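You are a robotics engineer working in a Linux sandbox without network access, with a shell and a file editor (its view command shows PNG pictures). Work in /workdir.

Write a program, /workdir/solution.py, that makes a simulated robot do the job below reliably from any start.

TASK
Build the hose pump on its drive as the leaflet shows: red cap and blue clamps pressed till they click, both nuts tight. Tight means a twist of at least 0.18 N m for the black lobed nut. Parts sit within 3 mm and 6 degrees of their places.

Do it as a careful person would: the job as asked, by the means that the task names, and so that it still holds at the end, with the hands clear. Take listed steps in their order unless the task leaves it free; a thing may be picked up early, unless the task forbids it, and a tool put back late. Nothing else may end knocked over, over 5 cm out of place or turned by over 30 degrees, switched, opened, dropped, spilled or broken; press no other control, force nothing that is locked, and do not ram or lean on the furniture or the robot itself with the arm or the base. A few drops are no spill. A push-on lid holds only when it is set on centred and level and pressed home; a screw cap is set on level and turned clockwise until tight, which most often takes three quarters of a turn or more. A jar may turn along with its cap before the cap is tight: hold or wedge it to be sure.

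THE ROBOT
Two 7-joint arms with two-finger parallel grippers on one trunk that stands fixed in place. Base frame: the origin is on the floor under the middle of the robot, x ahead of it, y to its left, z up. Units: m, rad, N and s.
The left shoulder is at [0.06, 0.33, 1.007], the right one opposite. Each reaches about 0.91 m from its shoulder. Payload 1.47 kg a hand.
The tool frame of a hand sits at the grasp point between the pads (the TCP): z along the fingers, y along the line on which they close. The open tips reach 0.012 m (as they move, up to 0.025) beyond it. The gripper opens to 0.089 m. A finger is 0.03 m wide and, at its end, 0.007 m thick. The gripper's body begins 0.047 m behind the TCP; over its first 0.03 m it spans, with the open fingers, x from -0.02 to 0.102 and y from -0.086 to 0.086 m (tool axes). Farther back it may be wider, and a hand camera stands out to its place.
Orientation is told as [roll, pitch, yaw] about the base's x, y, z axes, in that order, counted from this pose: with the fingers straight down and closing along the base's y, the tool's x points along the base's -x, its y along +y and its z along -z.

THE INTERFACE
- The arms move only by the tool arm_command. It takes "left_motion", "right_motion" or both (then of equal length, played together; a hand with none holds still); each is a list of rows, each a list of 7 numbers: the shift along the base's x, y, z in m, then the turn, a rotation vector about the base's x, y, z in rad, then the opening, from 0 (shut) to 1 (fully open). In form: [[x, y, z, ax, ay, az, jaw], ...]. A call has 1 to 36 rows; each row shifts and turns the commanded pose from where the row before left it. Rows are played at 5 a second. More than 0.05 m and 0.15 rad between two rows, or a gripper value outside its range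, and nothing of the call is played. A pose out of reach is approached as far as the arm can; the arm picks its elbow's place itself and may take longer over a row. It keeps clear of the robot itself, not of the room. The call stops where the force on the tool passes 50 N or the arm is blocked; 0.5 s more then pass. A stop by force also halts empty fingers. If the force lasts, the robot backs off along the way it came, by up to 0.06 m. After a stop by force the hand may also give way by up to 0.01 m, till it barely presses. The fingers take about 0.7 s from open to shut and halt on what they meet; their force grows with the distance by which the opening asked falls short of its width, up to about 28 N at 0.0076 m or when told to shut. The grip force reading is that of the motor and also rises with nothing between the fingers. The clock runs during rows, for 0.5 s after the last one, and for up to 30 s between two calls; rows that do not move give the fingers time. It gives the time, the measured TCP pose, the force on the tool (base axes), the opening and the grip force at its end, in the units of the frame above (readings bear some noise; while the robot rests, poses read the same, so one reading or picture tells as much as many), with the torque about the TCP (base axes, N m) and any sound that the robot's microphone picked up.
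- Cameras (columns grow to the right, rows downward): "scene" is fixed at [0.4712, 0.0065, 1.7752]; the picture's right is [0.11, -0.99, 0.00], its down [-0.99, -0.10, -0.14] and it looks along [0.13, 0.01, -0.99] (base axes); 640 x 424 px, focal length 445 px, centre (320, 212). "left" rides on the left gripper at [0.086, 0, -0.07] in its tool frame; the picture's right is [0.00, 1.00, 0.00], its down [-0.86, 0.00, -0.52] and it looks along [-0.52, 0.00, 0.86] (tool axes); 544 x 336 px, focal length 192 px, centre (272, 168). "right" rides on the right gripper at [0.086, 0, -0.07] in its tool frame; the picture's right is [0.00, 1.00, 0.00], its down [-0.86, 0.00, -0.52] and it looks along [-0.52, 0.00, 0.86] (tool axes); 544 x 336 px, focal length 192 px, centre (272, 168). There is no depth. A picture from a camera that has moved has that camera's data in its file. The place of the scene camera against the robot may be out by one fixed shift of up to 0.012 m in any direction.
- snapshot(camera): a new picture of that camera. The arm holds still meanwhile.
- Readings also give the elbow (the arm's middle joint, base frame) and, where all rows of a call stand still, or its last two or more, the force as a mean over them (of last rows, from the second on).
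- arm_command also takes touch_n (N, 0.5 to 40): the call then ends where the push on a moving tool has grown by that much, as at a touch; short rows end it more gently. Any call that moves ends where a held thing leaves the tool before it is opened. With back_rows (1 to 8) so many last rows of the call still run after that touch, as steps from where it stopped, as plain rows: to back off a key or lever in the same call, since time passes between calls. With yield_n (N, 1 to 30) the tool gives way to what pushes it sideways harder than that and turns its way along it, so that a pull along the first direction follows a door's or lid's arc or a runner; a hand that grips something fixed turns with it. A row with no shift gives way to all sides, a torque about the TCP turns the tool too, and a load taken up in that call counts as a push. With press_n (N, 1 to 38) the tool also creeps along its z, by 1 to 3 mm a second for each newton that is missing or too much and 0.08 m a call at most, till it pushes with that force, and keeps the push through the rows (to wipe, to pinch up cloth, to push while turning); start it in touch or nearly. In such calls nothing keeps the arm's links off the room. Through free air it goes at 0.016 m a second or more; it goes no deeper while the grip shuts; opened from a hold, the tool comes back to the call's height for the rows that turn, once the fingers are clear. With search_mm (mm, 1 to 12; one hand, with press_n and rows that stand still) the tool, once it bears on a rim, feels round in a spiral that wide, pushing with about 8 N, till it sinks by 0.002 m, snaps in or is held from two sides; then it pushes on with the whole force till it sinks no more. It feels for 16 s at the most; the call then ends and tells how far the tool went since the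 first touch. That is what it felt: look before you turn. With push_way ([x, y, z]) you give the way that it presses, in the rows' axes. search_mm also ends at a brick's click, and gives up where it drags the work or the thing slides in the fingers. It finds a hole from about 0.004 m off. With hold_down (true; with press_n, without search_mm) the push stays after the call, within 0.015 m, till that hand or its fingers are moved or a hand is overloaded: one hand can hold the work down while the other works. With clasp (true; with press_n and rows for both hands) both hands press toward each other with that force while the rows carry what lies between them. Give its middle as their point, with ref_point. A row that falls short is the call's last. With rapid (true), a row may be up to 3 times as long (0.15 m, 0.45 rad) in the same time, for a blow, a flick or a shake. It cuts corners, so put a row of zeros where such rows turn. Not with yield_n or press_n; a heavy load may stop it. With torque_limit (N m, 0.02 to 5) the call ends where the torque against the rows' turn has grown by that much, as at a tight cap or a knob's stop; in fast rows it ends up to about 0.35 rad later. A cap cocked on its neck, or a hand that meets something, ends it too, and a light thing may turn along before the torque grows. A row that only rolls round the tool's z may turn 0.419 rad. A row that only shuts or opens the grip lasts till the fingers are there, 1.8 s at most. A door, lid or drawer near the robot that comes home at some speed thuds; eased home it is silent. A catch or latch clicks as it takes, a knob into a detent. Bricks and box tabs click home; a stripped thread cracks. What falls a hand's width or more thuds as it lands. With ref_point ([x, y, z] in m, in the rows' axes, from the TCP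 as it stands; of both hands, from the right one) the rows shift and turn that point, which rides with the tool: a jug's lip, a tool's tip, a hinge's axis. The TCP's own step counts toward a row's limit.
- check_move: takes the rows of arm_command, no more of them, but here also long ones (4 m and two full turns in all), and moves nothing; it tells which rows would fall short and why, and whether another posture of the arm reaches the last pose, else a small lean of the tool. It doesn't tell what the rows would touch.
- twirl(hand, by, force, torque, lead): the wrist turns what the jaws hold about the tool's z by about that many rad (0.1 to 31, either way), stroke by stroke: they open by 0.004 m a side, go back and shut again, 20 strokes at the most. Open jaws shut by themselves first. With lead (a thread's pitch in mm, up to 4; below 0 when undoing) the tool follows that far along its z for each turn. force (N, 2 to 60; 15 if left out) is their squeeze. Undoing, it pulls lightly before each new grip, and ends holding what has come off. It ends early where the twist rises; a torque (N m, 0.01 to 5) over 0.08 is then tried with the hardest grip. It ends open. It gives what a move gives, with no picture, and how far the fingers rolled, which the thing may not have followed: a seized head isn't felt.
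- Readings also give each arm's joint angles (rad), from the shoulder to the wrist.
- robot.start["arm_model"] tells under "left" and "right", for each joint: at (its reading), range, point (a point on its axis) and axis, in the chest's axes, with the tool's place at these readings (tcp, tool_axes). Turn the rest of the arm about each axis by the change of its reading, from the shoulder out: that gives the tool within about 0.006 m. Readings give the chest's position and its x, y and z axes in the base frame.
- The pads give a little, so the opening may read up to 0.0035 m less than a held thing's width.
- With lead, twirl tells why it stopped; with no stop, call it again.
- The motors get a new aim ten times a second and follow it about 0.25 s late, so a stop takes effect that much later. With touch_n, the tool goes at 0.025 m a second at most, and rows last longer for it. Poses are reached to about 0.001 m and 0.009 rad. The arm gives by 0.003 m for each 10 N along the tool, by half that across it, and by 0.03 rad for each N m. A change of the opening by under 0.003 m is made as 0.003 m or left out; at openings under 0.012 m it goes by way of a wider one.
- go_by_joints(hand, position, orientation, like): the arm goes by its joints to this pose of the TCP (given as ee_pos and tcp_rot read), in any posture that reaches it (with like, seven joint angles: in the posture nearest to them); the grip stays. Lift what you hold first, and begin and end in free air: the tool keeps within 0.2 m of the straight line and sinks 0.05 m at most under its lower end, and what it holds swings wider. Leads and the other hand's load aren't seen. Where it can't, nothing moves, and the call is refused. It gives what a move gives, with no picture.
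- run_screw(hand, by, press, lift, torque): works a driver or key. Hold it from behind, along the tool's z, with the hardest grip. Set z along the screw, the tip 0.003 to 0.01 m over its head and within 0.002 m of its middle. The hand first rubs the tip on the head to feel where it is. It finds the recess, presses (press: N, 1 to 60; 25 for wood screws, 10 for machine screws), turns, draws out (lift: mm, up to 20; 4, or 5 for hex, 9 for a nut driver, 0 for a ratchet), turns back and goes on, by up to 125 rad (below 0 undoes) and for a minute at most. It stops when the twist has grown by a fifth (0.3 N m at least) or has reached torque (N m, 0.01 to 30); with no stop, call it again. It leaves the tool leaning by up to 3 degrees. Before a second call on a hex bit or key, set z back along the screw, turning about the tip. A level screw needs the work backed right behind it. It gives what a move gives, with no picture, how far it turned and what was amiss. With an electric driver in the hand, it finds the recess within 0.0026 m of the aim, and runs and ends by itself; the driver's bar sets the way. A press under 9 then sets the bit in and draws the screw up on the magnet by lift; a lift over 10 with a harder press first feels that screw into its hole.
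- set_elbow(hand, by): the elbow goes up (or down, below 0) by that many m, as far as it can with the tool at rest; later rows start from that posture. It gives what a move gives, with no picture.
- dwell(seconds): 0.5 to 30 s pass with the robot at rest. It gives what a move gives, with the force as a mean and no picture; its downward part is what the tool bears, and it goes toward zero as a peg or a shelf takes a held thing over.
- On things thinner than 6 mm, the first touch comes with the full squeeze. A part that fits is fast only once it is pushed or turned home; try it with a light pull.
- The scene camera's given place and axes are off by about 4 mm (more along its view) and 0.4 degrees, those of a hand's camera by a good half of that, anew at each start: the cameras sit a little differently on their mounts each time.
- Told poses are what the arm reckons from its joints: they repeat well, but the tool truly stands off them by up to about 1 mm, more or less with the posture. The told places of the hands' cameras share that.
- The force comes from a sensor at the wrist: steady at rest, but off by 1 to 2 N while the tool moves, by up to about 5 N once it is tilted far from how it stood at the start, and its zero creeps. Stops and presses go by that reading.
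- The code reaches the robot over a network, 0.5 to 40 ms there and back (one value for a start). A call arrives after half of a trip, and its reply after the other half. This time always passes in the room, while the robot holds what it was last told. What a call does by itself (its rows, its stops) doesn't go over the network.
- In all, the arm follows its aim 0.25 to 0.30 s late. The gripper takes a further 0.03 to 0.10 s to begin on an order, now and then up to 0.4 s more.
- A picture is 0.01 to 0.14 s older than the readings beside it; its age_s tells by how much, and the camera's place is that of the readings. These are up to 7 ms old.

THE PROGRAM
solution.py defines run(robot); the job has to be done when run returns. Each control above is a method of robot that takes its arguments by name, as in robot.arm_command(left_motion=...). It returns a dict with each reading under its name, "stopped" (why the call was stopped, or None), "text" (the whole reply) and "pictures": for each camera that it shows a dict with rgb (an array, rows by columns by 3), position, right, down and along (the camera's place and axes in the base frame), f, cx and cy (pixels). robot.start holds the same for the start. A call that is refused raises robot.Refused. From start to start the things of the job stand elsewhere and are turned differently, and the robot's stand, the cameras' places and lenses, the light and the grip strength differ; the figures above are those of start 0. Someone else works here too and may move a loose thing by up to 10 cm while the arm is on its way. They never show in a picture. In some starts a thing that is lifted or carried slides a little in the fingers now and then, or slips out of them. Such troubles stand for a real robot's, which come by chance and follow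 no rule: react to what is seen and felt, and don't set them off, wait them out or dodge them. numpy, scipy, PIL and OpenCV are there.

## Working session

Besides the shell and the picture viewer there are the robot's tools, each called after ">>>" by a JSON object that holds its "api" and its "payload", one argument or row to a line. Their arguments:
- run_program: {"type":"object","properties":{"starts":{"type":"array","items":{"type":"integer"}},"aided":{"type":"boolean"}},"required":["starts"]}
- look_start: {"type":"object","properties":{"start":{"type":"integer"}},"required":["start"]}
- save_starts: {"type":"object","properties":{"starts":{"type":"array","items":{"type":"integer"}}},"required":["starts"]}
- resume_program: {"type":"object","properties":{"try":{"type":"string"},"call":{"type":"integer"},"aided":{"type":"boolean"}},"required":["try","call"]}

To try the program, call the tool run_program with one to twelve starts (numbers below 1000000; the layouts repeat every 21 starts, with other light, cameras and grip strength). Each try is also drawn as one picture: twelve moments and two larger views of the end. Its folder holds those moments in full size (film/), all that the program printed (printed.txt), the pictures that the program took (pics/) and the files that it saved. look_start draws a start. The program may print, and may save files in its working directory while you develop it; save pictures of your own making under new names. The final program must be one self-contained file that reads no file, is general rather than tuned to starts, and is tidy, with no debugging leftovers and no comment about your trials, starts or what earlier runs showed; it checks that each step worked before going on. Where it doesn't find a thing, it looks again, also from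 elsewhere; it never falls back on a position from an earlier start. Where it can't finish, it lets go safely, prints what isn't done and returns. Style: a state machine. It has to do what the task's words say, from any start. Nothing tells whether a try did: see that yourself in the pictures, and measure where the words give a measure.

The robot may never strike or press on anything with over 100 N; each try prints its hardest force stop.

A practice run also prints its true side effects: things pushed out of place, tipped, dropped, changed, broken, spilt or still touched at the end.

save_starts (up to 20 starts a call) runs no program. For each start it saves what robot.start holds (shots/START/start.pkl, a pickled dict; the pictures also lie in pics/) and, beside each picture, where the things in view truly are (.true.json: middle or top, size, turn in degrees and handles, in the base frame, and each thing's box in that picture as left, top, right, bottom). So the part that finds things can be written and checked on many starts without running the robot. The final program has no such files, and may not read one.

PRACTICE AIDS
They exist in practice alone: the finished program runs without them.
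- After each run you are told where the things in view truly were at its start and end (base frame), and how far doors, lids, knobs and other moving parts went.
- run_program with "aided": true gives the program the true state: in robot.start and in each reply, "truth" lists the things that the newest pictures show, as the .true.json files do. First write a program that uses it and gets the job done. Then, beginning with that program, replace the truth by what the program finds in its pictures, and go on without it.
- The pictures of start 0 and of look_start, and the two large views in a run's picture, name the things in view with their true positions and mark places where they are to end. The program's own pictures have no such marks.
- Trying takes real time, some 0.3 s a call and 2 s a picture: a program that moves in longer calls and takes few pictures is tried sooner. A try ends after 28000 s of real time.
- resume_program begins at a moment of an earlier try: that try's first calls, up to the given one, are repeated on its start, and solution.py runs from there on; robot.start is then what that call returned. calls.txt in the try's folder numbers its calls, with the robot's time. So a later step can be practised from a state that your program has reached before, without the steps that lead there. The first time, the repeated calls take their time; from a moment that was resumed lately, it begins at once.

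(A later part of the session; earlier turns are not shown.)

```bash
cd /workdir; cat src/h_job.py
```

```text
# ---------------------------------------------------------------- the job, as a state machine

HAND_MOUNT_FREE = slack(3, 3, 3, 0.4, 0.4, 0.4)
SCENE_MOUNT_FREE = slack(8, 8, 3, 0.1, 0.1, 0.3)
LOOKOUTS = [("left", -30), ("left", 0), ("right", 20), ("right", -5)]
MAX_TRIES = 30
STROKE = 0.05
SEATED = 2.5 * MM
SLIDES = [(0, 0, 0), (4, 0, 0), (-4, 0, 0), (0, 4, 0), (0, 9, 0), (0, 0, 9), (0, 0, -9)]
PRESSES = [10, 18, 25, 31, 36, 38, 38]
NUT_TURN = 38.0


class Job:
    """Each state is a method that returns the next state."""

    def __init__(self, robot):
        self.robot = robot
        self.left, self.right = Arm(robot, "left"), Arm(robot, "right")
        self.bench = Bench(self.left, self.right)
        self.scene, self.scene_mount = None, Pose()
        self.plan, self.surveyed, self.unfound, self.tries = None, False, 0, 0

    def run(self, state=None):
        state = state or self.survey
        while state:
            try:
                state = state()
            except (Setback, self.robot.Refused) as setback:
                print(f"Setback: {setback}.")
                self.tries += 1
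                state = self.recover if self.tries < MAX_TRIES else self.give_up

    @property
    def step(self):
        return next((step for step in STEPS if step not in self.bench.built), None)

    @property
    def seat(self):
        return self.bench.seat(self.step, self.plan.seat)

    def take_turn(self, arm):
        (self.right if arm is self.left else self.left).park()
        return arm

    # measuring

    def look_round(self, arm, hover, opening, quarters):
        """Pictures from a pose, with the hand rolled by quarter turns and last unrolled."""
        points = self.bench.points()

        def free(pose, angle):
            return (abs(arm.twist(pose) - angle) < MAX_TWIST
                    and all(arm.room(spun(pose, angle * k / 4), opening, points) > 6 * MM for k in range(1, 5)))

        for rise in np.arange(0, 0.1, 0.02):
            pose = arm.pulled_in(hover.shifted(UP * rise))
            angles = sorted((angle for angle in (-QUARTER, QUARTER, -HALF, HALF) if free(pose, angle)),
                            key=lambda angle: (abs(angle), abs(arm.twist(pose) - angle)))[:quarters]
            if angles:
                break
        angles = sorted(angles, key=abs)[::-1] + [0.0]
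        arm.opening = opening
        if arm.load:
            arm.carry(spun(pose, angles[0]), points)
        elif pose.lean > 3.1:
            arm.travel(spun(pose, angles[0]))
        else:
            arm.travel(pose)
            arm.spin(angles[0])
        views = [arm.look()]
        for before, angle in zip(angles, angles[1:]):
            arm.spin(angle - before)
            views.append(arm.look())
        return views

    def refine(self, arm, views, thing):
        """Fits a thing to several views. The first time, that also shows how the camera sits on this hand."""
        mount_free = FIXED if arm.calibrated or len(views) < 3 else HAND_MOUNT_FREE
        spreads = (2, 1.5, 1, 1, 1) if arm.calibrated else (6, 4, 3, 2, 1.5, 1, 1, 1)
        pose, thing.score = fit(views, *thing.solid, slack(4, 4, 2, 0, 0, 4), self.bench.solids(without=thing), spreads,
                                mount_free=mount_free)
        thing.pose = pose.shifted(UP * (thing.pose.t[2] - pose.t[2]))
        if mount_free is not FIXED and thing.score > SEEN:
            arm.mount, arm.calibrated = views[0].mount, True
        return thing.score > 0.3

    def locate_drive(self, views):
        """Measures the drive, and the rotor on it, from the left hand."""
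        bench = self.bench
        if not (any(bench.follow_drive(view, 0.25) for view in views[::-1])
                and self.refine(self.left, views, bench.drive)):
            raise Setback("the drive is not where it was")
        if self.step and self.step.on_rotor:
            rotor = bench.drive.pose @ bench.built[STEPS[0]]
            others = [thing.solid for thing in bench.assembly() if thing.kind is not ROTOR]
            rotor, _ = fit(views, ROTOR.prisms, rotor, slack(0.5, 0.5, 0.3, 0, 0, 4), others)
            rotor = bench.drive.pose.inverse() @ rotor
            bench.built[STEPS[0]] = Pose.level(*rotor.t[:2], STEPS[0].seats[0].t[2], rotor.yaw)

    def check_hold(self, view):
        """Sees whether the part has slid in the fingers. Only a large part shows well enough for finer changes."""
        grip = self.plan.grip
        views, prisms = [grip.arm.own_view(view)], grip.kind.prisms
        guesses = [grip.held.shifted((X * ahead + UP * out) * MM).turned(Y * pitch * DEG, grip.held(grip.kind.middle))
                   for ahead, out, pitch in SLIDES]
        slid, slid_support = best_of(views, prisms, guesses, slack(3, 1, 3, 1, 5, 3))
        kept, support = fit(views, prisms, grip.held, slack(1, 1, 1, 0.5, 1, 2) if grip.kind.radius > 0.03 else FIXED)
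        grip.held = slid if slid_support > support + 0.18 else kept

    def height(self):
        """How far the held part is over its seat."""
        return self.left.pose.t[2] - self.plan.grip.tool_at(self.seat).t[2]

    def seen_seated(self):
        """Whether a picture from between the open fingers shows the part in its seat."""
        kind, seat = self.step.kind, self.seat
        aside = at_height((self.plan.grip.in_hand(self.left.pose).pose.t - seat.t)[:2], 0.0)
        guesses = [seat.shifted(shift + UP * rise).turned(UP * yaw * DEG) for shift, rise, yaw in
                   product((0, aside), np.arange(0, self.step.entry + 4 * MM, 4 * MM), (0, 20, 40) if kind is NUT else [0])]
        pose, support = best_of([self.left.look()], kind.prisms, guesses, slack(0.7, 0.7, 3, 0.5, 0.5, 4),
                                self.bench.solids())
        return support > 0.22 and pose.t[2] - seat.t[2] < 4 * MM

    # states: finding things

    def survey(self):
        """Clears the scene camera's view and looks for what the parts stand among."""
        bench = self.bench
        self.left.park()
        self.right.park()
        picture = self.robot.snapshot(camera="scene")["pictures"]["scene"]
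        axes = Rotation.from_matrix(np.array([picture["right"], picture["down"], picture["along"]]).T).as_matrix()
        self.scene = View(picture, Pose(axes, picture["position"]), self.scene_mount)
        bench.find_setting(self.scene)
        if bench.follow_drive(self.scene, 1.0):
            return self.measure_drive
        self.scene = None
        return self.search

    def measure_drive(self):
        arm = self.take_turn(self.left)
        over = at_height(self.bench.drive.pose.t[:2], TRAVEL_Z + 0.03)
        hover = tool_pose(over, bearing(over - arm.shoulder))
        self.locate_drive(self.look_round(arm, hover, JAW, 1 if arm.calibrated else 3))
        return self.take_stock if self.scene else self.choose

    def take_stock(self):
        """Corrects the scene camera's place by the measured drive, and finds the parts in its picture."""
        bench, view, self.scene = self.bench, self.scene, None
        _, support = fit([view], *bench.drive.solid, FIXED, bench.solids(without=bench.drive), (6, 4, 3, 2, 1.5, 1),
                         mount_free=SCENE_MOUNT_FREE)
        if support > SEEN:
            self.scene_mount = view.mount
        view.mount = self.scene_mount
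        bench.find_setting(view)
        bench.observe(view, WORK_LOW, WORK_HIGH, bench.doubted)
        return self.search

    def search(self):
        """Looks for whatever is missing with the hands' cameras, from several places."""
        bench = self.bench
        for name, azimuth in LOOKOUTS:
            if bench.drive and not bench.missing(*PARTS):
                break
            arm = self.take_turn(getattr(self, name))
            spot = at_height((arm.shoulder + 0.6 * heading(azimuth * DEG))[:2], 0.96)
            for view in self.look_round(arm, tool_pose(spot, azimuth * DEG), JAW, 3):
                if bench.drive is None:
                    bench.follow_drive(view, 1.0)
                bench.observe(view, spot[:2] - 0.3, spot[:2] + 0.3)
        self.surveyed, self.unfound = True, bench.missing(*PARTS)
        if self.unfound:
            bench.doubted.clear()
        return self.choose

    # states: deciding

    def choose(self):
        bench = self.bench
        self.tries += 1
        if self.tries > MAX_TRIES:
            return self.give_up
        if self.step is None:
            return self.finish
        if bench.drive is None or bench.front is None:
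            raise Setback("the drive or the bench's edge is not to be seen")
        if not self.left.calibrated:
            return self.measure_drive
        if not self.surveyed or bench.missing(*PARTS) > self.unfound:
            return self.survey
        self.plan = bench.plan_for(self.step)
        if self.plan is None:
            self.tries += MAX_TRIES // 5
            raise Setback(f"no way is found to fetch the {self.step.kind.name}")
        return self.approach

    # states: taking and leaving

    def approach(self):
        """Looks at the thing from over it, and checks that the planned grip still fits."""
        plan, bench = self.plan, self.bench
        thing, grip, arm = plan.thing, plan.grip, self.take_turn(plan.grip.arm)
        opening, expected = grip.width + GAP_TO_TAKE, thing.middle
        views = self.look_round(arm, grip.tool.shifted(UP * HOVER), opening, 1 if arm.calibrated else 2)
        if thing is bench.drive:
            self.locate_drive(views)
        else:
            bench.observe(views[-1], expected[:2] - 0.14, expected[:2] + 0.14)
            if thing in bench.loose and not self.refine(arm, views, thing):
                bench.loose.remove(thing)
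            if thing not in bench.loose:
                bench.doubted.append(expected)
                return self.choose
        if length(thing.middle - expected) > 0.015:
            return self.choose
        plan.grip = grip = grip.renewed(thing)
        if not arm.reaches(grip.tool, strain=1) or arm.room(grip.tool, opening, bench.points(without=thing)) < 2 * MM:
            thing.failed.append(grip)
            return self.choose
        return self.grasp

    def grasp(self):
        thing, grip, arm = self.plan.thing, self.plan.grip, self.plan.grip.arm
        thing.failed.append(grip)
        arm.move(arm.pulled_in(grip.tool.shifted(UP * HOVER)), grip.tool.shifted(UP * (HOVER - 0.01)), step=0.02)
        if arm.lower([(arm.pose.t[2] - grip.tool.t[2], 4 * MM)], touch=6):
            raise Setback(f"the fingers met something at the {thing.kind.name}")
        arm.set_jaws(0)
        if abs(arm.width - grip.width) > 3 * MM:
            arm.release(GAP_TO_TAKE)
            raise Setback(f"the fingers missed the {thing.kind.name}")
        thing.failed.clear()
        grip.shut_on(thing, arm.pose)
        if thing is self.bench.drive:
            return self.drag
        arm.load = grip
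        self.bench.loose.remove(thing)
        return self.set_down if self.plan.seat is None else self.align

    def drag(self):
        """Slides the drive by its shaft, no farther in one stroke than the shaft stays between the pads."""
        arm, drive = self.left, self.bench.drive
        shift = at_height((self.plan.goal.t - drive.pose.t)[:2], 0.0)
        stroke = unit(shift) * min(length(shift) + 0.012, STROKE)
        try:
            arm.move(arm.pose.shifted(stroke), step=5 * MM)
        finally:
            arm.release(GAP_TO_TAKE)
        drive.pose = drive.pose.shifted(0.7 * stroke)
        arm.move(arm.pose.shifted(UP * 0.06), step=0.02)
        return self.measure_drive

    def set_down(self):
        bench, plan = self.bench, self.plan
        thing, grip, arm, goal = plan.thing, plan.grip, plan.grip.arm, plan.goal
        arm.carry(grip.tool_at(goal).shifted(UP * CARRY_HEIGHT), bench.points())
        self.check_hold(arm.look())
        arm.move(grip.tool_at(goal).shifted(UP * CARRY_HEIGHT), step=0.01)
        arm.lower([(arm.pose.t[2] - grip.tool_at(goal).t[2] - 8 * MM, 4 * MM), (12 * MM, 1 * MM)], touch=3)
        if arm.pose.t[2] - grip.tool_at(goal).t[2] > 9 * MM:
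            bench.doubted.append(goal.t)
            raise Setback(f"something lies where the {thing.kind.name} was to go")
        thing.pose = thing.kind.resting(goal.R, grip.in_hand(arm.pose).middle[:2])
        bench.loose.append(thing)
        arm.release(GAP_TO_TAKE)
        arm.move(arm.pose.shifted(UP * HOVER), step=0.02)
        return self.choose

    # states: building

    def align(self):
        """Brings the part over its seat, measuring both on the way down."""
        bench, arm, grip, step = self.bench, self.left, self.plan.grip, self.step
        top = max(thing.hull[:, 2].max() for thing in bench.assembly())
        rise = top + 8 * MM - Thing(step.kind, self.seat).hull[:, 2].min()
        views = self.look_round(arm, grip.tool_at(self.seat).shifted(UP * rise), 0, 1)
        self.locate_drive(views)
        self.check_hold(views[-1])
        if not arm.reaches(grip.tool_at(self.seat), strain=1):
            raise Setback(f"the seat of the {step.kind.name} is out of reach")
        for _ in range(2):
            over = grip.tool_at(self.seat).shifted(UP * (step.entry + 5 * MM))
            arm.move(Pose(over.R, at_height(over.t[:2], arm.pose.t[2])), over, step=0.015)
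            views.append(arm.look())
            self.locate_drive(views)
            self.check_hold(views[-1])
        arm.move(grip.tool_at(self.seat).shifted(UP * (step.entry + 4 * MM)))
        return self.insert

    def insert(self):
        """Lowers the part till it touches; where that is too early, feels round for the way in."""
        arm, step = self.left, self.step
        arm.clicked = False
        arm.lower([(self.height() - step.entry + 4 * MM, 1 * MM), (step.entry - 7 * MM, 3 * MM), (6 * MM, 1 * MM)], touch=5)
        if step.kind is NUT:
            return self.tighten if self.height() < step.entry - 0.7 * MM else self.withdraw
        if self.height() > SEATED:
            arm.play([np.zeros(6)] * 5, press_n=12, search_mm=3)
        if self.height() > SEATED:
            arm.lower([(self.height() + 2 * MM, 2 * MM)], touch=8)
        if self.height() > 2 * SEATED:
            return self.withdraw
        arm.release(GAP_TO_LEAVE)
        if step.kind in (CAP, CLAMP):
            return self.press
        if self.seen_seated():
            return self.leave
        arm.take_again(self.plan.grip)
        return self.withdraw

    def withdraw(self):
        """Lifts a part that did not go in; it is set down and taken anew."""
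        self.left.move(self.left.pose.shifted(UP * (self.step.entry + 0.015 - self.height())), step=0.008)
        raise Setback(f"the {self.step.kind.name} did not go into its seat")

    def press(self):
        """Presses on the part with the shut fingertips, harder and harder, till it clicks."""
        arm, grip, part = self.left, self.plan.grip, Thing(self.step.kind, self.seat)
        if arm.clicked:
            return self.leave
        left_at = arm.pose
        over = Pose(grip.tool_at(self.seat).R, at_height(part.middle[:2], part.hull[:, 2].max() + 0.036))
        risen = Pose(left_at.R, at_height(left_at.t[:2], over.t[2]))
        arm.move(risen, over, step=0.01)
        arm.set_jaws(0)
        for force in PRESSES if arm.lower([(0.016, 1.5 * MM)], touch=3) else ():
            arm.play([np.zeros(6)] * 8, press_n=force, yield_n=4)
            if arm.clicked:
                return self.leave
        arm.move(risen, step=0.005)
        arm.set_jaws(grip.width + GAP_TO_LEAVE)
        arm.lower([(arm.pose.t[2] - left_at.t[2], 3 * MM)], touch=6)
        arm.take_again(grip)
        return self.withdraw

    def tighten(self):
        """Runs the nut down its stud till the twist rises; asks for less twist if the pads slip on it."""
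        arm, rolled, torque = self.left, 0.0, 0.26
        arm.load = None
        for _ in range(7):
            turned, stopped = arm.twirl(max(NUT_TURN + 6 - rolled, 5), torque)
            rolled += turned
            if stopped:
                if "torque asked" in stopped and (abs(rolled - NUT_TURN) < 4 or self.seen_seated()):
                    return self.leave
                break
            if rolled > NUT_TURN + 5:
                torque = max(torque - 0.03, 0.2)
        return self.unscrew

    def unscrew(self):
        """Takes off a nut that did not come tight on the cover."""
        arm, grip = self.left, self.plan.grip
        for _ in range(4):
            arm.twirl(-31, 0.4)
            if arm.width < grip.width + 3 * MM:
                arm.take_again(grip)
                return self.withdraw
        return self.give_up

    def leave(self):
        bench, arm = self.bench, self.left
        bench.built[self.step] = bench.drive.pose.inverse() @ self.seat
        self.tries = 0
        arm.move(arm.pose.shifted(UP * 0.06), step=0.015)
        return self.choose

    # states: troubles and the end

    def recover(self):
        """Gets the hands clear, sets down what they hold, and looks at everything again."""
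        self.surveyed = False
        for arm in (self.left, self.right):
            if not arm.parked:
                arm.move(arm.overhead(arm.pose), step=0.02)
            if arm.load:
                self.plan = first(first(self.bench.placings(self.plan.thing, arm.load, ring)) for ring in RINGS)
                if self.plan is None:
                    raise Setback("there is no room to set the part down")
                return self.set_down
        return self.survey

    def give_up(self):
        with suppress(Setback, self.robot.Refused):
            if self.recover() == self.set_down:
                self.set_down()
        with suppress(Setback, self.robot.Refused):
            self.finish()
        print("Not done:", ", ".join(step.kind.name for step in STEPS if step not in self.bench.built))

    def finish(self):
        self.left.park()
        self.right.park()


def run(robot):
    Job(robot).run()
```

```bash
cd /workdir; cat tmp/x1.py tmp/dev_tail.py tmp/build.py tmp/rec.py tmp/log.sh tmp/lib.py; ls runs | tail -20; ls runs/021_start101 runs/021_start101/* | head -60
```

```text
TK={'pump drive':DRIVE,'cream pump track':TRACK,'black pump rotor':ROTOR,'orange roller':ROLLER,'silver rotor plate':PLATE,'clear pump cover':COVER,'red rotor cap':CAP,'blue tube clamp':CLAMP,'black lobed nut':NUT}
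def true_of(rob,thing):
    c=[t for t in (rob.truth or []) if TK.get(t['name']) is thing.kind]
    h=thing.hull; m=(h.min(0)+h.max(0))/2
    if not c: return None,None
    t=min(c,key=lambda t:length(np.array(t['centre'])-m)); return np.array(t['centre'])-m,t
def tstr(rob,thing,R=np.eye(3)):
    d,t=true_of(rob,thing)
    return '' if d is None else f"TRUE{np.round(d@R*1000,1)} tilt {t['tilt']}"
_ld=Job.locate_drive
def ld(self,views):
    b=self.bench; p=b.drive.pose; _ld(self,views); d=b.drive
    if length(p.t-d.pose.t)>1*MM or d.score<0.6: print('      drive',show(d.pose),f'{d.score:.2f} moved',delta(p,d.pose),tstr(self.robot,d))
Job.locate_drive=ld
_rf=Job.refine
def rf(self,arm,views,thing):
    c=arm.calibrated; p=thing.pose; r=_rf(self,arm,views,thing)
    if thing.kind is not DRIVE: print('      refine',show(thing.pose),f'{thing.score:.2f}',tstr(self.robot,thing))
    if arm.calibrated and not c: print('      mount',delta(Pose(),arm.mount))
    return r
Job.refine=rf
_ch=Job.check_hold
def ch(self,view):
    g=self.plan.grip; h=g.held; c=g.kind.middle
    before=tstr(self.robot,g.in_hand(g.arm.pose),g.arm.pose.R)
    _ch(self,view); m=length(g.held(g.kind.hull)-h(g.kind.hull)).max()
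    print('      hold','SLID' if m>2*MM else '',(g.held(c)-h(c))*1000,h.turn_to(g.held)/DEG,before)
Job.check_hold=ch
_ss=Job.seen_seated; _bo=best_of
def best_of(*a):
    global LAST
    LAST=_bo(*a); return LAST
def ss(self):
    r=_ss(self); pose,support=LAST
    print('      seated',r,delta(self.seat,pose),f'{support:.2f} height {self.height()*1000:.1f}',tstr(self.robot,Thing(self.step.kind,self.seat)))
    return r
Job.seen_seated=ss
_tr=Arm.travel
def tr(self,goal):
    if self.load: print('      HIGH PATH')
    return _tr(self,goal)
Arm.travel=tr
_pl=Arm.play
def pl(self,rows,**o):
    r=_pl(self,rows,**o); j=self.robot.job
    if o and j.dev_state=='insert': print('      off seat',delta(j.plan.grip.tool_at(j.seat),self.pose))
    return r
Arm.play=pl
_ob=Bench.observe
def ob(self,view,low,high,doubted=()):
    was={t:t.pose for t in self.loose}; _ob(self,view,low,high,doubted)
    out=[f'lost {t.kind.name}{show(p)}' for t,p in was.items() if t not in self.loose]+[f'new {t.kind.name}{show(t.pose)}{t.score:.2f}' for t in self.loose if t not in was and was]+[f'moved {t.kind.name}{delta(was[t],t.pose)}' for t in self.loose if t in was and length(was[t].t-t.pose.t)>8*MM]
    if out or self.missing(*PARTS): print('      observe',*out,'missing',[k.name for k in PARTS if self.missing(k)])
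Bench.observe=ob
_rc=Job.recover
def rc(self):
    r=_rc(self)
    for t in self.robot.truth or []:
        if t['name'] in TK and t['tilt'] not in (0,90): print('      truth',t['name'],t['centre'],t['tilt'])
    return r
rc.__name__='recover'; Job.recover=rc

# ================================================================ development tail
import re, pickle, io, base64, sys, time, traceback, zlib
np.set_printoptions(precision=2, suppress=True, linewidth=200)
G = globals()
KINDS = {k.name: k for k in (DRIVE, LEAFLET, BENCH) + PARTS}
class Rob:
    def __init__(s, robot, n=0):
        s.r, s.n, s.start, s.Refused, s.t, s.truth, s.job = robot, n, robot.start, robot.Refused, 0, robot.start.get('truth'), None
    def __getattr__(s, name):
        f = getattr(s.r, name)
        def call(**kw):
            s.n += 1
            r = f(**kw)
            s.t = r.get('time', s.t)
            if r.get('truth'): s.truth = r['truth']
            opts = {k: v for k, v in kw.items() if not k.endswith('_motion')}
            hand = 'right' if 'right_motion' in kw or kw.get('hand') == 'right' else 'left'
            if name == 'snapshot':
                for c, p in r['pictures'].items(): p['call'] = s.n
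            extra = [l for l in r['text'].split('\n') if l and not any(l.startswith(k) for k in ('left_', 'right_', 'time', 'chest', 'left joints', 'right joints'))]
            if name != 'snapshot' and (VERBOSE or opts or r['stopped']):
                rows = kw.get(hand + '_motion')
                print(f"   [{s.n}] {s.t:.0f}s {hand[0]} {name if rows is None else len(rows)} {opts if name!='go_by_joints' else ''} p={np.array(r[hand+'_ee_pos'])*1000} F={np.array(r[hand+'_contact_force'])} Tz={r[hand+'_ft_torque'][2]:.2f} w={r[hand+'_width']*1000:.1f}", re.sub(r'stopped in row (\d+) \(\w+ hand\): the force on the tool changed.*', r'TOUCH \1', ' | '.join(extra))[:420])
            return r
        return call
class Pk(pickle.Pickler):
    def persistent_id(s, o):
        if isinstance(o, Kind): return ('kind', o.name)
        if isinstance(o, Step): return ('step', STEPS.index(o))
        if isinstance(o, Rob): return ('robot',)
        if isinstance(o, Prism): return ('prism', [l / MM for l in o.loops], o.z0 / MM, o.z1 / MM)
        if isinstance(o, type) and G.get(o.__name__) is o and o.__module__ == Pose.__module__: return ('class', o.__name__)
    def reducer_override(s, o):
        if isinstance(o, View):
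            return (dict, ([('is_view', 1), ('call', o.picture.get('call')), ('cam', {k: v for k, v in o.picture.items() if k != 'rgb'}), ('told', o.told), ('mount', o.mount), ('screens', o.screens)],))
        return NotImplemented
class Un(pickle.Unpickler):
    def persistent_load(s, p):
        if p[0] == 'prism': return Prism(p[1][0], p[2], p[3], [h[::-1] for h in p[1][1:]])
        return {'kind': lambda: KINDS[p[1]], 'step': lambda: STEPS[p[1]], 'robot': lambda: s.robot, 'class': lambda: G[p[1]]}[p[0]]()
def dumps(o):
    b = io.BytesIO(); Pk(b).dump(o); return b.getvalue()
def loads(b, robot=None):
    u = Un(io.BytesIO(b)); u.robot = robot; return u.load()
def show(p): return f"({p.t[0]*1000:.1f} {p.t[1]*1000:.1f} {p.t[2]*1000:.1f} y{p.yaw/DEG:.1f})"
def delta(a, b): return f"[{(b.t-a.t)*1000} {a.turn_to(b)/DEG}]"
RECORD = []
_look = Arm.look
def look(self):
    v = _look(self); job = self.robot.job
    RECORD.append(dumps(dict(view=v, arm=self.name, tool=self.pose, width=self.width, load=self.load and (self.load.kind, self.load.held), state=job.dev_state, step=job.step, things=job.bench.things(), thing=job.plan and job.plan.thing)))
    return v
Arm.look = look
STATES = [n for n in STATE_NAMES]
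def wrap_state(name):
    f = getattr(Job, name)
    def g(self, *a):
        rob = self.robot; rob.job = self; self.dev_state = name
        CHECK.append((rob.n, name, dumps(self)))
        p = self.plan
        info = f"{p.thing.kind.name} {show(p.thing.pose)} {p.grip.arm.name} tilt {p.grip.tilt/DEG:.0f} twist {p.grip.arm.twist(p.grip.tool)/DEG:.0f} -> {'seat' if p.seat is not None else show(p.goal)}" if p and name == 'approach' else ''
        if name not in ('choose',): print(f"#{len(CHECK)-1} call {rob.n} t={rob.t:.0f} {name} {info}", flush=True)
        if STOP(self, name): raise SystemExit
        return f(self, *a)
    g.__name__ = name
    setattr(Job, name, g)
CHECK = []
for _n in STATES: wrap_state(_n)
EXTRA
def run(robot):
    rob = Rob(robot, RESUME_CALL); t0 = time.time(); out = sys.stdout; sys.stdout = open('log.txt', 'w')
    try:
        if RESUME:
            job = loads(zlib.decompress(base64.b64decode(RESUME)), rob); job.left.note(robot.start) if 'left_ee_pos' in robot.start else None
            rob.job = job
            job.run(getattr(job, RESUME_STATE))
        else:
            Job(rob).run()
    except SystemExit:
        pass
    except Exception:
        traceback.print_exc(file=sys.stdout)
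    sys.stdout.close(); sys.stdout = out; text = open('log.txt').read().split('\n')
    print(' / '.join(l[:70] for l in text if l.startswith(('Setback', 'Not done')) or 'Error' in l)[:500])
    print('calls', rob.n, 'sim', rob.t, 'real', round(time.time() - t0))
    pickle.dump(CHECK, open('check.pkl', 'wb')); pickle.dump(RECORD, open('record.pkl', 'wb'))
import sys, glob, pickle, base64, zlib, re, argparse
ap=argparse.ArgumentParser(); ap.add_argument('--final',action='store_true'); ap.add_argument('--resume',nargs=2); ap.add_argument('--stop',default='False'); ap.add_argument('--verbose',action='store_true'); ap.add_argument('--extra'); ap.add_argument('--out',default='/workdir/solution.py')
a=ap.parse_args()
src=''.join(open(f).read() for f in sorted(glob.glob('/workdir/src/[a-z]_*.py')))
if not a.final:
    job=src[src.index('class Job'):]
    names=set(re.findall(r'self\.(\w+)\b(?!\()',job))&set(re.findall(r'    def (\w+)\(self\)',job))-{'step','seat'}
    head=f"\nSTATE_NAMES={sorted(names)}\nVERBOSE={a.verbose}\nSTOP=lambda job,name: {a.stop}\n"
    if a.resume:
        d=glob.glob(f'/workdir/runs/{int(a.resume[0]):03d}_*')[0]; n,name,b=pickle.load(open(d+'/check.pkl','rb'))[int(a.resume[1])]
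        head+=f"RESUME_CALL={n}\nRESUME_STATE={name!r}\nRESUME={base64.b64encode(zlib.compress(b))!r}\n"; print('try',d.split('/')[-1],'call',n,name)
    else: head+="RESUME_CALL=0\nRESUME=None\n"
    src+=head+open('/workdir/tmp/dev_tail.py').read().replace('\nEXTRA\n','\n'+(open(a.extra).read() if a.extra else '')+'\n')
compile(src,'solution.py','exec'); open(a.out,'w').write(src); print(len(src.split('\n')),'lines')
exec(open('/workdir/tmp/lib.py').read())
import io
G=globals()
KINDS = {k.name: k for k in (DRIVE, LEAFLET, BENCH) + PARTS}
class Un(pickle.Unpickler):
    def persistent_load(s, p):
        if p[0] == 'prism': return Prism(p[1][0], p[2], p[3], [h[::-1] for h in p[1][1:]])
        return {'kind': lambda: KINDS[p[1]], 'step': lambda: STEPS[p[1]], 'robot': lambda: None, 'class': lambda: G[p[1]]}[p[0]]()
def loads(b): return Un(io.BytesIO(b)).load()
def rundir(n): return glob.glob(f'/workdir/runs/{n:03d}_*' if isinstance(n,int) else '/workdir/runs/%03d_start%d'%n)[0]
def records(n):
    d=rundir(n); R=[loads(b) for b in pickle.load(open(d+'/record.pkl','rb'))]
    pics=sorted((f for f in glob.glob(d+'/pics/*.png') if 'scene' not in f and not f.split('/')[-1].startswith('000_')),key=lambda f:int(f.split('/')[-1].split('_')[0]))
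    assert 0<=len(pics)-len(R)<=3,(len(pics),len(R)); pics=pics[len(pics)-len(R):]
    for r,f in zip(R,pics):
        v=r['view']; p=dict(v['cam']); p['rgb']=np.array(Image.open(f).convert('RGB')); r['file']=f; r['call']=v['call']
        r['view']=View(p,v['told'],v['mount'],v['screens'])
    return R
def checks(n): return pickle.load(open(rundir(n)+'/check.pkl','rb'))
def show(p): return f"({p.t[0]*1000:.1f} {p.t[1]*1000:.1f} {p.t[2]*1000:.1f} y{p.yaw/DEG:.1f})"
def delta(a, b): return f"[{np.round((b.t-a.t)*1000,2)} {np.round(a.turn_to(b)/DEG,2)}]"
#!/bin/bash
# log.sh RUN START [from] [to] : condensed log
sed -e 's/stops so far: [0-9]*, the hardest at [0-9]* N//' -e 's/; the commanded pose.*//' -e "s/'hand': 'left', //" -e 's/np.float64//' $(ls runs/$(printf %03d $1)_start$2/{log,printed}.txt 2>/dev/null | head -1) | grep -v go_by_joints | cut -c1-200 | sed -n "${3:-1},${4:-\$}p"
import pickle, sys, json, glob, time
from PIL import Image
for _f in sorted(glob.glob('/workdir/src/[a-z]_*.py')): exec(compile(open(_f).read(),_f,'exec'))
np.set_printoptions(precision=4,suppress=True,linewidth=160)
def grid(ims,cols,out='/workdir/tmp/v.png'):
    ims=list(ims)
    while len(ims)%cols: ims.append(np.zeros_like(ims[0]))
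    Image.fromarray(np.vstack([np.hstack(ims[i:i+cols]) for i in range(0,len(ims),cols)])).save(out)
def told_of(p): return Pose(Rotation.from_matrix(np.array([p["right"], p["down"], p["along"]], float).T).as_matrix(), p["position"])
def overlay(view,items,size=500,pad=1.25,text=None,others=(),focus=None):
    uvs=[]
    for shape,pose in items:
        e=Edges(view,shape,pose,[it for it in items if it[1] is not pose]+list(others)); uvs.append(view.project(pose(e.points)))
    a=np.vstack(uvs if focus is None else [uvs[k] for k in focus])
    if len(a)==0: a=np.array([[0,0],[544,336.]])
    c=(a.min(0)+a.max(0))/2; h=(a.max(0)-a.min(0)).max()/2*pad+2; s=size/(2*h)
    M=np.array([[s,0,size/2-s*c[0]],[0,s,size/2-s*c[1]]])
    im=cv2.warpAffine(view.rgb,M,(size,size),flags=cv2.INTER_CUBIC)
    for k,uv in enumerate(uvs):
        for p in uv: cv2.circle(im,tuple(np.round(((p-c)*s+size/2)*16).astype(int)),12,[(0,255,0),(255,0,255),(0,255,255)][k%3],-1,cv2.LINE_AA,4)
    if text: cv2.putText(im,text,(4,14),0,0.5,(255,255,0),1)
    return im
KIND={'pump drive':DRIVE,'cream pump track':TRACK,'black pump rotor':ROTOR,'orange roller':ROLLER,'silver rotor plate':PLATE,'clear pump cover':COVER,'red rotor cap':CAP,'blue tube clamp':CLAMP,'black lobed nut':NUT}
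OFF={DRIVE:4,TRACK:-7.3,COVER:-7.5}
def true_things(T):
    out=[]
    for t in T:
        if t['name'] not in KIND: continue
        k=KIND[t['name']]
        out.append(Thing(k,Pose.level(*t['centre'][:2],.74,t['yaw']*DEG+(HALF if k is CLAMP else 0))@Pose(t=(0,OFF.get(k,0)*MM,0))))
        out[-1].raw=t
    return out
def shot(s,cam='scene'):
    st=pickle.load(open(f'/workdir/shots/{s}/start.pkl','rb')); p=st['pictures'][cam]
    T={}
    for c in ['scene','left','right']:
        for t in json.load(open(f'/workdir/shots/{s}/pics/000_{c}.true.json'))['things']: T[(t['name'],tuple(t['centre']))]=t
    return st,View(p,told_of(p)),true_things(T.values())
017_start10
018_start10
019_start13
019_start16
020_start0
020_start1
020_start2
020_start4
021_start100
021_start101
021_start102
021_start103
021_start104
021_start105
021_start106
021_start107
021_start108
021_start109
021_start110
021_start111
runs/021_start101/calls.txt
runs/021_start101/check.pkl
runs/021_start101/film.png
runs/021_start101/log.txt
runs/021_start101/printed.txt
runs/021_start101/record.pkl
runs/021_start101/solution.py

runs/021_start101:
calls.txt
check.pkl
film
film.png
log.txt
pics
printed.txt
record.pkl
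solution.py

runs/021_start101/film:
00_0s.png
01_61s.png
02_112s.png
03_212s.png
04_342s.png
05_480s.png
06_669s.png
07_834s.png
08_950s.png
09_1104s.png
10_1238s.png
11_1437s.png

runs/021_start101/pics:
000_left.json
000_left.png
000_right.json
000_right.png
000_scene.json
000_scene.png
004_scene.json
004_scene.png
007_left.json
007_left.png
009_left.json
009_left.png
011_left.json
011_left.png
014_left.json
014_left.png
016_left.json
016_left.png
027_left.json
027_left.png
029_left.json
029_left.png
032_left.json
032_left.png
034_left.json
034_left.png
```

```bash
cd /workdir; cat tmp/pl.py tmp/t5.py tmp/mc.py tmp/t10.py tmp/t14.py; cat tmp/ed.py
```

```text
exec(open('/workdir/tmp/rec.py').read())
def bench_of(s):
    st,v,T=shot(s)
    class R: start=st
    B=Bench(Arm(R,'left'),Arm(R,'right'))
    a,b,c,d=pickle.load(open(f'/workdir/shots/{s}/leaf.pkl','rb'))
    B.leaflet=Thing(LEAFLET,Pose(a,b)); B.front=Pose(c,d); B.drive=[t for t in T if t.kind is DRIVE][0]; B.loose=[t for t in T if t.kind is not DRIVE]
    return B
def simulate(B):
    t0=time.time(); out=[]; worst=0
    for step in STEPS:
        o=step.kind.name
        for it in range(24):
            t1=time.time(); p=B.plan_for(step); worst=max(worst,time.time()-t1)
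            if p is None:
                o+=':FAIL'; B.built[step]=B.drive.pose.inverse()@B.seat(step); break
            if p.seat is not None:
                B.loose.remove(p.thing); B.built[step]=B.drive.pose.inverse()@p.goal; break
            if p.thing is B.drive:
                sh=p.goal.t-B.drive.pose.t; sh=unit(sh)*min(length(sh)+.012,STROKE)*.7
                o+=f':drag{(sh[:2]*1000).round().astype(int)}t{p.grip.tilt/DEG:.0f}'; B.drive.pose=B.drive.pose.shifted(sh); continue
            o+=f':{"" if p.thing.kind is step.kind else p.thing.kind.name+"-"}{p.grip.arm.name[0].upper()}{p.grip.tilt/DEG:.0f}'; p.thing.pose=p.goal
        else: o+=':LOOP'; B.built[step]=B.drive.pose.inverse()@B.seat(step)
        if ':' in o: out.append(o)
    return f"{round(time.time()-t0)} {round(worst,1)} "+' '.join(out)
def draw(B,out,extra=()):
    im=np.full((620,1100,3),255,np.uint8)
    f=lambda p:np.stack([(0.7-p[:,1])*1000,(1.0-p[:,0])*1000],1).astype(int)
    for t in B.things():
        for q in f(t.hull): cv2.circle(im,tuple(q),1,(0,0,0),-1)
        cv2.putText(im,t.kind.name,tuple(f(t.middle[None])[0]),0,0.4,(200,0,0),1)
    for a in B.arms: cv2.circle(im,tuple(f(a.shoulder[None])[0]),690,(0,150,0),1)
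    e=f(B.front(np.array([[0,-1,0],[0,1,0.]]))); cv2.line(im,tuple(e[0]),tuple(e[1]),(0,0,255),1)
    return im
exec(open('/workdir/tmp/lib.py').read())
def bench_of(s):
    st,v,T=shot(s)
    class R: start=st
    B=Bench(Arm(R,'left'),Arm(R,'right'))
    a,b,c,d=pickle.load(open(f'/workdir/shots/{s}/leaf.pkl','rb'))
    B.leaflet=Thing(LEAFLET,Pose(a,b)); B.front=Pose(c,d); B.drive=[t for t in T if t.kind is DRIVE][0]; B.loose=[t for t in T if t.kind is not DRIVE]
    return B
def simulate(B):
    t0=time.time(); out=[]; worst=0
    for step in STEPS:
        o=step.kind.name
        for it in range(24):
            t1=time.time(); p=B.plan_for(step); worst=max(worst,time.time()-t1)
            if p is None:
                o+=':FAIL'; B.built[step]=B.drive.pose.inverse()@B.seat(step); break
            if p.seat is not None:
                B.loose.remove(p.thing); B.built[step]=B.drive.pose.inverse()@p.goal; break
            if p.thing is B.drive:
                sh=p.goal.t-B.drive.pose.t; sh=unit(sh)*min(length(sh)+.012,STROKE)*.7
                o+=f':drag{(sh[:2]*1000).round().astype(int)}t{p.grip.tilt/DEG:.0f}'; B.drive.pose=B.drive.pose.shifted(sh); continue
            o+=f':{"" if p.thing.kind is step.kind else p.thing.kind.name+"-"}{p.grip.arm.name[0].upper()}{p.grip.tilt/DEG:.0f}'; p.thing.pose=p.goal
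        else: o+=':LOOP'
        if ':' in o: out.append(o)
    return f"{round(time.time()-t0)} {round(worst,1)} "+' '.join(out)
if __name__=='__main__':
  for s in map(int,sys.argv[1:]): print(s,simulate(bench_of(s)),flush=True)
exec(open('/workdir/tmp/pl.py').read())
def jitter(B,rng):
    for t in B.loose+[B.drive]: t.pose=t.pose.shifted(np.r_[rng.normal(0,.003,2),0]).turned(UP*rng.normal(0,1.5*DEG))
    B.front=B.front.shifted(X*rng.normal(0,.005))
def scatter(B,rng):
    B.drive.pose=B.drive.pose.shifted(np.r_[rng.uniform(0,.02),rng.normal(0,.03),0]).turned(UP*rng.uniform(0,FULL))
    placed=[B.drive,B.leaflet]
    for t in sorted(B.loose,key=lambda t:-t.kind.radius):
        tree=cKDTree(np.vstack([p.hull for p in placed])[:,:2])
        for _ in range(5000):
            xy=rng.uniform((.4,-.36),(.92,.52))
            if min(length(xy-a.shoulder[:2]) for a in B.arms)>.84: continue
            t.pose=t.kind.resting(turn(UP*rng.uniform(0,FULL)),xy)
            if B.front.inverse()(t.hull)[:,0].min()>.02 and tree.query(t.hull[:,:2])[0].min()>GAP and tree.query(xy)[0]>t.kind.radius*.7+GAP: break
        placed.append(t)
GAP=.025
def make(mode,k):
    rng=np.random.default_rng(k); B=bench_of(k%20); (jitter if mode=='j' else scatter)(B,rng); return B
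if __name__=='__main__':
    mode=sys.argv[1]; bad=0; ks=range(int(sys.argv[2]),int(sys.argv[3]))
    for k in ks:
        r=simulate(make(mode,k))
        if 'FAIL' in r or 'LOOP' in r: bad+=1; print(mode,k,k%20,r[:260],flush=True)
    print(mode,'bad',bad,'of',len(ks))
exec(open('/workdir/tmp/rec.py').read())
np.set_printoptions(precision=2,suppress=True,linewidth=200)
import collections
def check(views,kind,held):
    prisms,c=kind.prisms,held(kind.middle)
    kept=fit(views,prisms,held,slack(1,1,1,.5,1,2) if kind.radius>.03 else FIXED)
    guesses=[held.shifted(np.array([x,0,z])*MM).turned(Y*p*DEG,c) for x,z,p in [(0,0,0),(4,0,0),(-4,0,0),(0,4,0),(0,9,0),(0,0,9),(0,0,-9)]]
    slid=max((fit(views,prisms,g,slack(3,1,3,1,5,3),(),(5,4,3,2,1.5,1,1)) for g in guesses),key=lambda t:t[1])
    return kept,slid
res=collections.defaultdict(list)
t0=time.time();n=0
for s in (0,1,2,4):
    R=records((20,s)); prev=None
    for i,r in enumerate(R):
        if r['load'] and not (prev and prev['load']) and len(res[r['load'][0].name])<9:
            kind,held=r['load']; v=r['view']; ov=View(v.picture,HAND_CAMERA,v.mount,[(v.screens[0][0],Pose())])
            c=held(kind.middle); row=[]
            for d,pitch in [((0,0,0),0),((3,0,0),0),((-3,0,0),0),((0,0,-3),0),((0,0,-7),0),((2,0,-3),12),((0,0,0),-8)]:
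                g=held.shifted(np.array(d)*MM).turned(Y*pitch*DEG,c)
                k,sl=check([ov],kind,g); n+=1
                row.append([sl[1]-k[1],length(sl[0](kind.hull)-k[0](kind.hull)).max()/MM,length(sl[0](kind.hull)-held(kind.hull)).max()/MM])
            res[kind.name].append(row)
        prev=r
print((time.time()-t0)/n)
for k,x in res.items():
    x=np.array(x); print(k,len(x),'unperturbed gain',x[:,0,0],'moved',x[:,0,1].round(1)); print('    gain min',x[:,1:,0].min(0),'med',np.median(x[:,1:,0],0),'err med',np.median(x[:,1:,2],0).round(1),'max',x[:,1:,2].max(0).round(1))
import re,sys,glob,numpy as np,collections
np.set_printoptions(precision=1,suppress=True,linewidth=200)
num=lambda s:np.array([float(x) for x in re.findall(r'-?\d+\.?\d*',s)])
rows=collections.defaultdict(list)
for f in sorted(sum((glob.glob(f'/workdir/runs/{int(a):03d}_*/log.txt') for a in sys.argv[1:]),[])):
    kind=None; cur=None; s=f.split('start')[1].split('/')[0]
    for l in open(f):
        m=re.search(r'approach (\w+)',l)
        if m: kind=m[1]
        if l.startswith('#'):
            cur=None
            if ' insert' in l: cur=[s,l.split()[2]]; rows[kind].append(cur)
        m=re.search(r'off seat \[(\[.*?\])',l)
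        if m and cur is not None: cur.append(num(m[1]))
for k,r in rows.items():
    lim=9.5 if k=='nut' else 2.5
    miss=[x for x in r if x[2][2]>lim]; ok=np.array([x[2] for x in r if x[2][2]<=lim])
    print(k,len(r),'miss',len(miss),'ok off',ok.mean(0),ok.std(0))
    for x in miss[:14]: print('    ',*x)
def sub(p,*pairs):
    p='/workdir/'+p; s=open(p).read()
    for a,b in pairs:
        assert s.count(a)==1,(a,s.count(a))
        s=s.replace(a,b)
    open(p,'w').write(s)
```

```bash
cd /workdir; tmp/log.sh 21 101 | grep -n -E "approach|Setback|stopped|leant|TOUCH.*grasp" | cut -c1-220 | head -70; cat runs/021_start101/printed.txt | cut -c1-600; ls runs/021_start101/pics | wc -l; cat runs/021_start101/calls.txt | head -20 | cut -c1-300
```

```text
7:#5 call 9 t=24 approach drive (686.5 189.2 740.0 y164.7) left tilt 0 twist -3 -> (656.5 239.2 740.0 y164.7)
13:#10 call 23 t=58 approach rotor (489.9 237.8 740.0 y28.4) left tilt 0 twist 41 -> seat
26:#16 call 43 t=90 approach roller (561.4 152.6 740.0 y-0.5) left tilt 0 twist -86 -> seat
39:#22 call 63 t=120 approach roller (451.3 -83.9 740.0 y1.3) left tilt 0 twist 3 -> seat
52:#28 call 83 t=156 approach roller (636.8 6.7 740.0 y0.8) left tilt 0 twist 0 -> seat
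63:   [101] 190s l 5 {'press_n': 12, 'search_mm': 3} p=[640.1 209.9 835.2] F=[0.3 0.  0.6] Tz=-0.01 w=19.7 the left tool went since the first touch: [-0.0019, -0.0002, -0.0007] | stopped in row 5 (left h
67:#34 call 104 t=193 approach roller (487.0 -217.4 740.0 y1.9) left tilt 0 twist -6 -> seat
78:   [122] 230s l 5 {'press_n': 12, 'search_mm': 3} p=[682.3 198.4 834.9] F=[-0.7 -1.4  1.4] Tz=-0.02 w=19.2 the left tool went since the first touch: [-0.0009, 0.0061, -0.027] | stopped in row 5 (left 
82:#40 call 125 t=234 approach plate (589.9 464.6 740.0 y29.3) left tilt 0 twist 15 -> seat
93:   [143] 266s l 5 {'press_n': 12, 'search_mm': 3} p=[666.8 223.4 863.5] F=[-0.4  0.2  0.7] Tz=-0.01 w=22.1 the left tool went since the first touch: [0.0013, 0.0, -0.0005] | stopped in row 5 (left han
98:Setback: the plate did not go into its seat.
107:#53 call 158 t=299 approach plate (592.1 459.9 740.1 y0.1) left tilt 0 twist -14 -> seat
118:   [176] 338s l 5 {'press_n': 12, 'search_mm': 3} p=[665.1 223.4 863.5] F=[0.  0.1 0.6] Tz=-0.01 w=22.1 the left tool went since the first touch: [-0.0008, -0.0005, -0.0003] | stopped in row 5 (left h
123:Setback: the plate did not go into its seat.
133:#66 call 192 t=371 approach plate (591.9 459.0 740.1 y-0.0) left tilt 0 twist -14 -> seat
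144:   [210] 409s l 5 {'press_n': 12, 'search_mm': 3} p=[666.9 223.4 863.9] F=[-0.7  0.6  1.3] Tz=-0.01 w=22.1 the left tool went since the first touch: [0.0009, -0.0002, -0.0003] | stopped in row 5 (left
149:Setback: the plate did not go into its seat.
158:#79 call 226 t=442 approach plate (591.6 459.0 740.2 y0.3) left tilt 0 twist -13 -> seat
169:   [244] 479s l 5 {'press_n': 12, 'search_mm': 3} p=[666.7 223.7 863.3] F=[-0.2  0.2  0.4] Tz=0.00 w=22.1 the left tool went since the first touch: [0.001, 0.0001, -0.0003] | stopped in row 5 (left ha
174:Setback: the plate did not go into its seat.
183:#92 call 260 t=512 approach plate (591.1 459.0 740.2 y0.2) left tilt 0 twist -13 -> seat
194:   [278] 549s l 5 {'press_n': 12, 'search_mm': 3} p=[666.9 223.2 864.6] F=[-0.2  0.6  0.8] Tz=-0.01 w=22.1 the left tool went since the first touch: [0.0007, -0.0003, -0.0002] | stopped in row 5 (left
199:Setback: the plate did not go into its seat.
208:#105 call 294 t=583 approach plate (592.2 459.9 740.3 y-0.2) left tilt 0 twist -14 -> seat
221:#111 call 314 t=618 approach cap (806.8 73.0 740.0 y3.1) left tilt 30 twist 7 -> (580.0 -20.0 740.0 y15.0)
228:#115 call 328 t=643 approach cap (580.0 -20.0 740.0 y15.0) left tilt 0 twist 4 -> seat
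244:#122 call 352 t=686 approach clamp (614.6 69.5 740.0 y145.7) left tilt 60 twist 83 -> (610.0 76.0 756.3 y0.0)
251:#126 call 367 t=718 approach clamp (610.5 75.6 756.3 y0.0) left tilt 0 twist 25 -> seat
262:   [385] 750s l 5 {'press_n': 12, 'search_mm': 3} p=[652.6 285.9 837.5] F=[-0.5  0.1  1.2] Tz=-0.01 w=12.0 the left tool went since the first touch: [-0.0012, 0.0003, 0.0003] | stopped in row 5 (left 
271:#133 call 394 t=767 approach clamp (655.5 -87.1 740.0 y-94.8) right tilt 0 twist -27 -> (610.0 -70.0 739.8 y-30.0)
279:#137 call 410 t=799 approach clamp (610.2 -70.0 739.8 y-30.0) left tilt 60 twist -85 -> (607.0 -75.2 756.3 y150.0)
282:   [420] 824s l 10 {'touch_n': 6} p=[618.7 -54.  790.6] F=[-0.1  0.1  0. ] Tz=0.01 w=40.1 the left forearm leant on something, up to 13 N | stops so far: 1 | stopped in row 6 (left hand): the arm was 
283:Setback: the fingers met something at the clamp.
289:#145 call 428 t=846 approach clamp (611.4 -69.8 739.8 y-33.7) left tilt 0 twist 2 -> (610.0 -70.0 739.8 y-30.0)
296:#149 call 441 t=873 approach clamp (609.8 -70.1 739.8 y-30.0) left tilt 60 twist -85 -> (607.0 -75.2 756.3 y150.0)
299:   [448] 887s l 11 {'touch_n': 6} p=[624.1 -55.6 808.3] F=[-0.1 -0.3  0. ] Tz=-0.02 w=40.1 the left forearm leant on something, up to 55 N | hardest press of base, trunk or arm so far: 54 N | stops so
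300:Setback: the fingers met something at the clamp.
306:#157 call 457 t=912 approach clamp (609.0 -69.7 739.8 y-33.7) left tilt 0 twist 2 -> (610.0 -70.0 739.8 y-30.0)
313:#161 call 470 t=940 approach clamp (610.6 -70.7 739.8 y-30.0) left tilt 60 twist -85 -> (607.0 -75.2 756.3 y150.0)
316:   [477] 956s l 10 {'touch_n': 6} p=[624.4 -62.8 813.8] F=[ 0.   0.1 -0.3] Tz=-0.01 w=40.1 the left forearm leant on something, up to 58 N | hardest press of base, trunk or arm so far: 58 N | stops so
317:Setback: the fingers met something at the clamp.
323:#169 call 486 t=981 approach clamp (610.0 -70.8 739.8 y-33.5) left tilt 0 twist 3 -> (610.0 -70.0 739.8 y-30.0)
330:#173 call 499 t=1008 approach clamp (610.8 -69.5 739.8 y-30.0) left tilt 60 twist -86 -> (607.0 -75.2 756.3 y150.0)
333:   [506] 1022s l 10 {'touch_n': 6} p=[625.8 -56.  803.7] F=[0.  0.2 0. ] Tz=-0.01 w=40.1 the left forearm leant on something, up to 53 N | hardest press of base, trunk or arm so far: 58 N | stops so f
334:Setback: the fingers met something at the clamp.
340:#181 call 515 t=1047 approach clamp (610.2 -69.8 739.8 y-33.4) left tilt 0 twist 3 -> (610.0 -70.0 739.8 y-30.0)
347:#185 call 528 t=1074 approach clamp (610.4 -70.3 739.8 y-30.0) left tilt 60 twist -85 -> (607.0 -75.2 756.3 y150.0)
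350:   [535] 1090s l 11 {'touch_n': 6} p=[625.2 -61.7 814. ] F=[0.1 0.3 0. ] Tz=-0.01 w=40.1 the left forearm leant on something, up to 57 N | hardest press of base, trunk or arm so far: 58 N | stops so f
351:Setback: the fingers met something at the clamp.
357:#193 call 544 t=1115 approach clamp (609.8 -70.4 739.8 y-34.3) left tilt 0 twist 2 -> (610.0 -70.0 739.8 y-30.0)
364:#197 call 557 t=1142 approach clamp (610.3 -70.9 739.8 y-30.0) left tilt 60 twist -85 -> (607.0 -75.2 756.3 y150.0)
367:   [564] 1156s l 10 {'touch_n': 6} p=[627.1 -57.2 802.1] F=[-0.1  0.1 -0.2] Tz=-0.01 w=40.1 the left forearm leant on something, up to 57 N | hardest press of base, trunk or arm so far: 58 N | stops s
368:Setback: the fingers met something at the clamp.
374:#205 call 573 t=1181 approach clamp (610.0 -70.8 739.8 y-33.2) left tilt 0 twist 3 -> (610.0 -70.0 739.8 y-30.0)
381:#209 call 586 t=1208 approach clamp (610.2 -70.4 739.8 y-30.0) left tilt 60 twist -85 -> (607.0 -75.2 756.3 y150.0)
384:   [593] 1223s l 11 {'touch_n': 6} p=[625.8 -56.6 800.8] F=[-0.1  0.  -0.1] Tz=-0.01 w=40.1 the left forearm leant on something, up to 54 N | hardest press of base, trunk or arm so far: 58 N | stops s
385:Setback: the fingers met something at the clamp.
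391:#217 call 602 t=1248 approach clamp (610.1 -70.8 739.8 y-34.0) left tilt 0 twist 2 -> (610.0 -70.0 739.8 y-30.0)
398:#221 call 615 t=1275 approach clamp (609.9 -70.3 739.8 y-30.0) left tilt 60 twist -85 -> (607.0 -75.2 756.3 y150.0)
401:   [622] 1290s l 10 {'touch_n': 6} p=[625.2 -57.6 803.4] F=[-0.1  0.  -0.1] Tz=-0.01 w=40.1 the left forearm leant on something, up to 59 N | hardest press of base, trunk or arm so far: 58 N | stops s
402:Setback: the fingers met something at the clamp.
408:#229 call 631 t=1315 approach clamp (609.7 -70.6 739.8 y-33.1) left tilt 0 twist 3 -> (610.0 -70.0 739.8 y-30.0)
415:#233 call 644 t=1342 approach clamp (610.2 -70.4 739.8 y-30.0) left tilt 60 twist -85 -> (607.0 -75.2 756.3 y150.0)
418:   [651] 1356s l 10 {'touch_n': 6} p=[625.9 -56.2 803.7] F=[ 0.   0.  -0.1] Tz=-0.02 w=40.1 the left forearm leant on something, up to 55 N | hardest press of base, trunk or arm so far: 58 N | stops s
419:Setback: the fingers met something at the clamp.
425:#241 call 660 t=1381 approach clamp (609.9 -70.2 739.8 y-34.4) left tilt 0 twist 2 -> (610.0 -70.0 739.8 y-30.0)
432:#245 call 673 t=1408 approach clamp (610.3 -69.8 739.8 y-30.0) left tilt 60 twist -86 -> (607.0 -75.2 756.3 y150.0)
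435:   [680] 1422s l 11 {'touch_n': 6} p=[624.5 -56.5 803.1] F=[ 0.  -0.1  0. ] Tz=-0.04 w=40.1 the left forearm leant on something, up to 57 N | hardest press of base, trunk or arm so far: 58 N | stops s
436:Setback: the fingers met something at the clamp.
Setback: the plate did not go into its seat. / Setback: the plate did not go into its seat. / Setback: the plate did not go into its seat. / Setback: the plate did not go into its seat. / Setback: the plate did not go into its seat. / Setback: the fingers met something at the clamp. / Setback: the fingers met something at the clamp. / Setback: the fingers met something at the clamp. / Setback: the fingers met something at the clamp. / Setback: the fingers met something at the clamp. / Setback: t
calls 684 sim 1436.9 real 1355
398
1 3.7 s go_by_joints
2 7.4 s go_by_joints
3 7.4 s snapshot
4 19.4 s arm_command
5 19.4 s snapshot
6 22.2 s arm_command
7 22.2 s snapshot
8 24.1 s arm_command
9 24.1 s snapshot
10 38.1 s arm_command
11 38.1 s snapshot
12 40.0 s arm_command
13 40.0 s snapshot
14 41.3 s arm_command
15 43.8 s arm_command
16 45.1 s arm_command
17 48.2 s arm_command
18 49.8 s arm_command
19 51.5 s arm_command
20 55.8 s arm_command
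```

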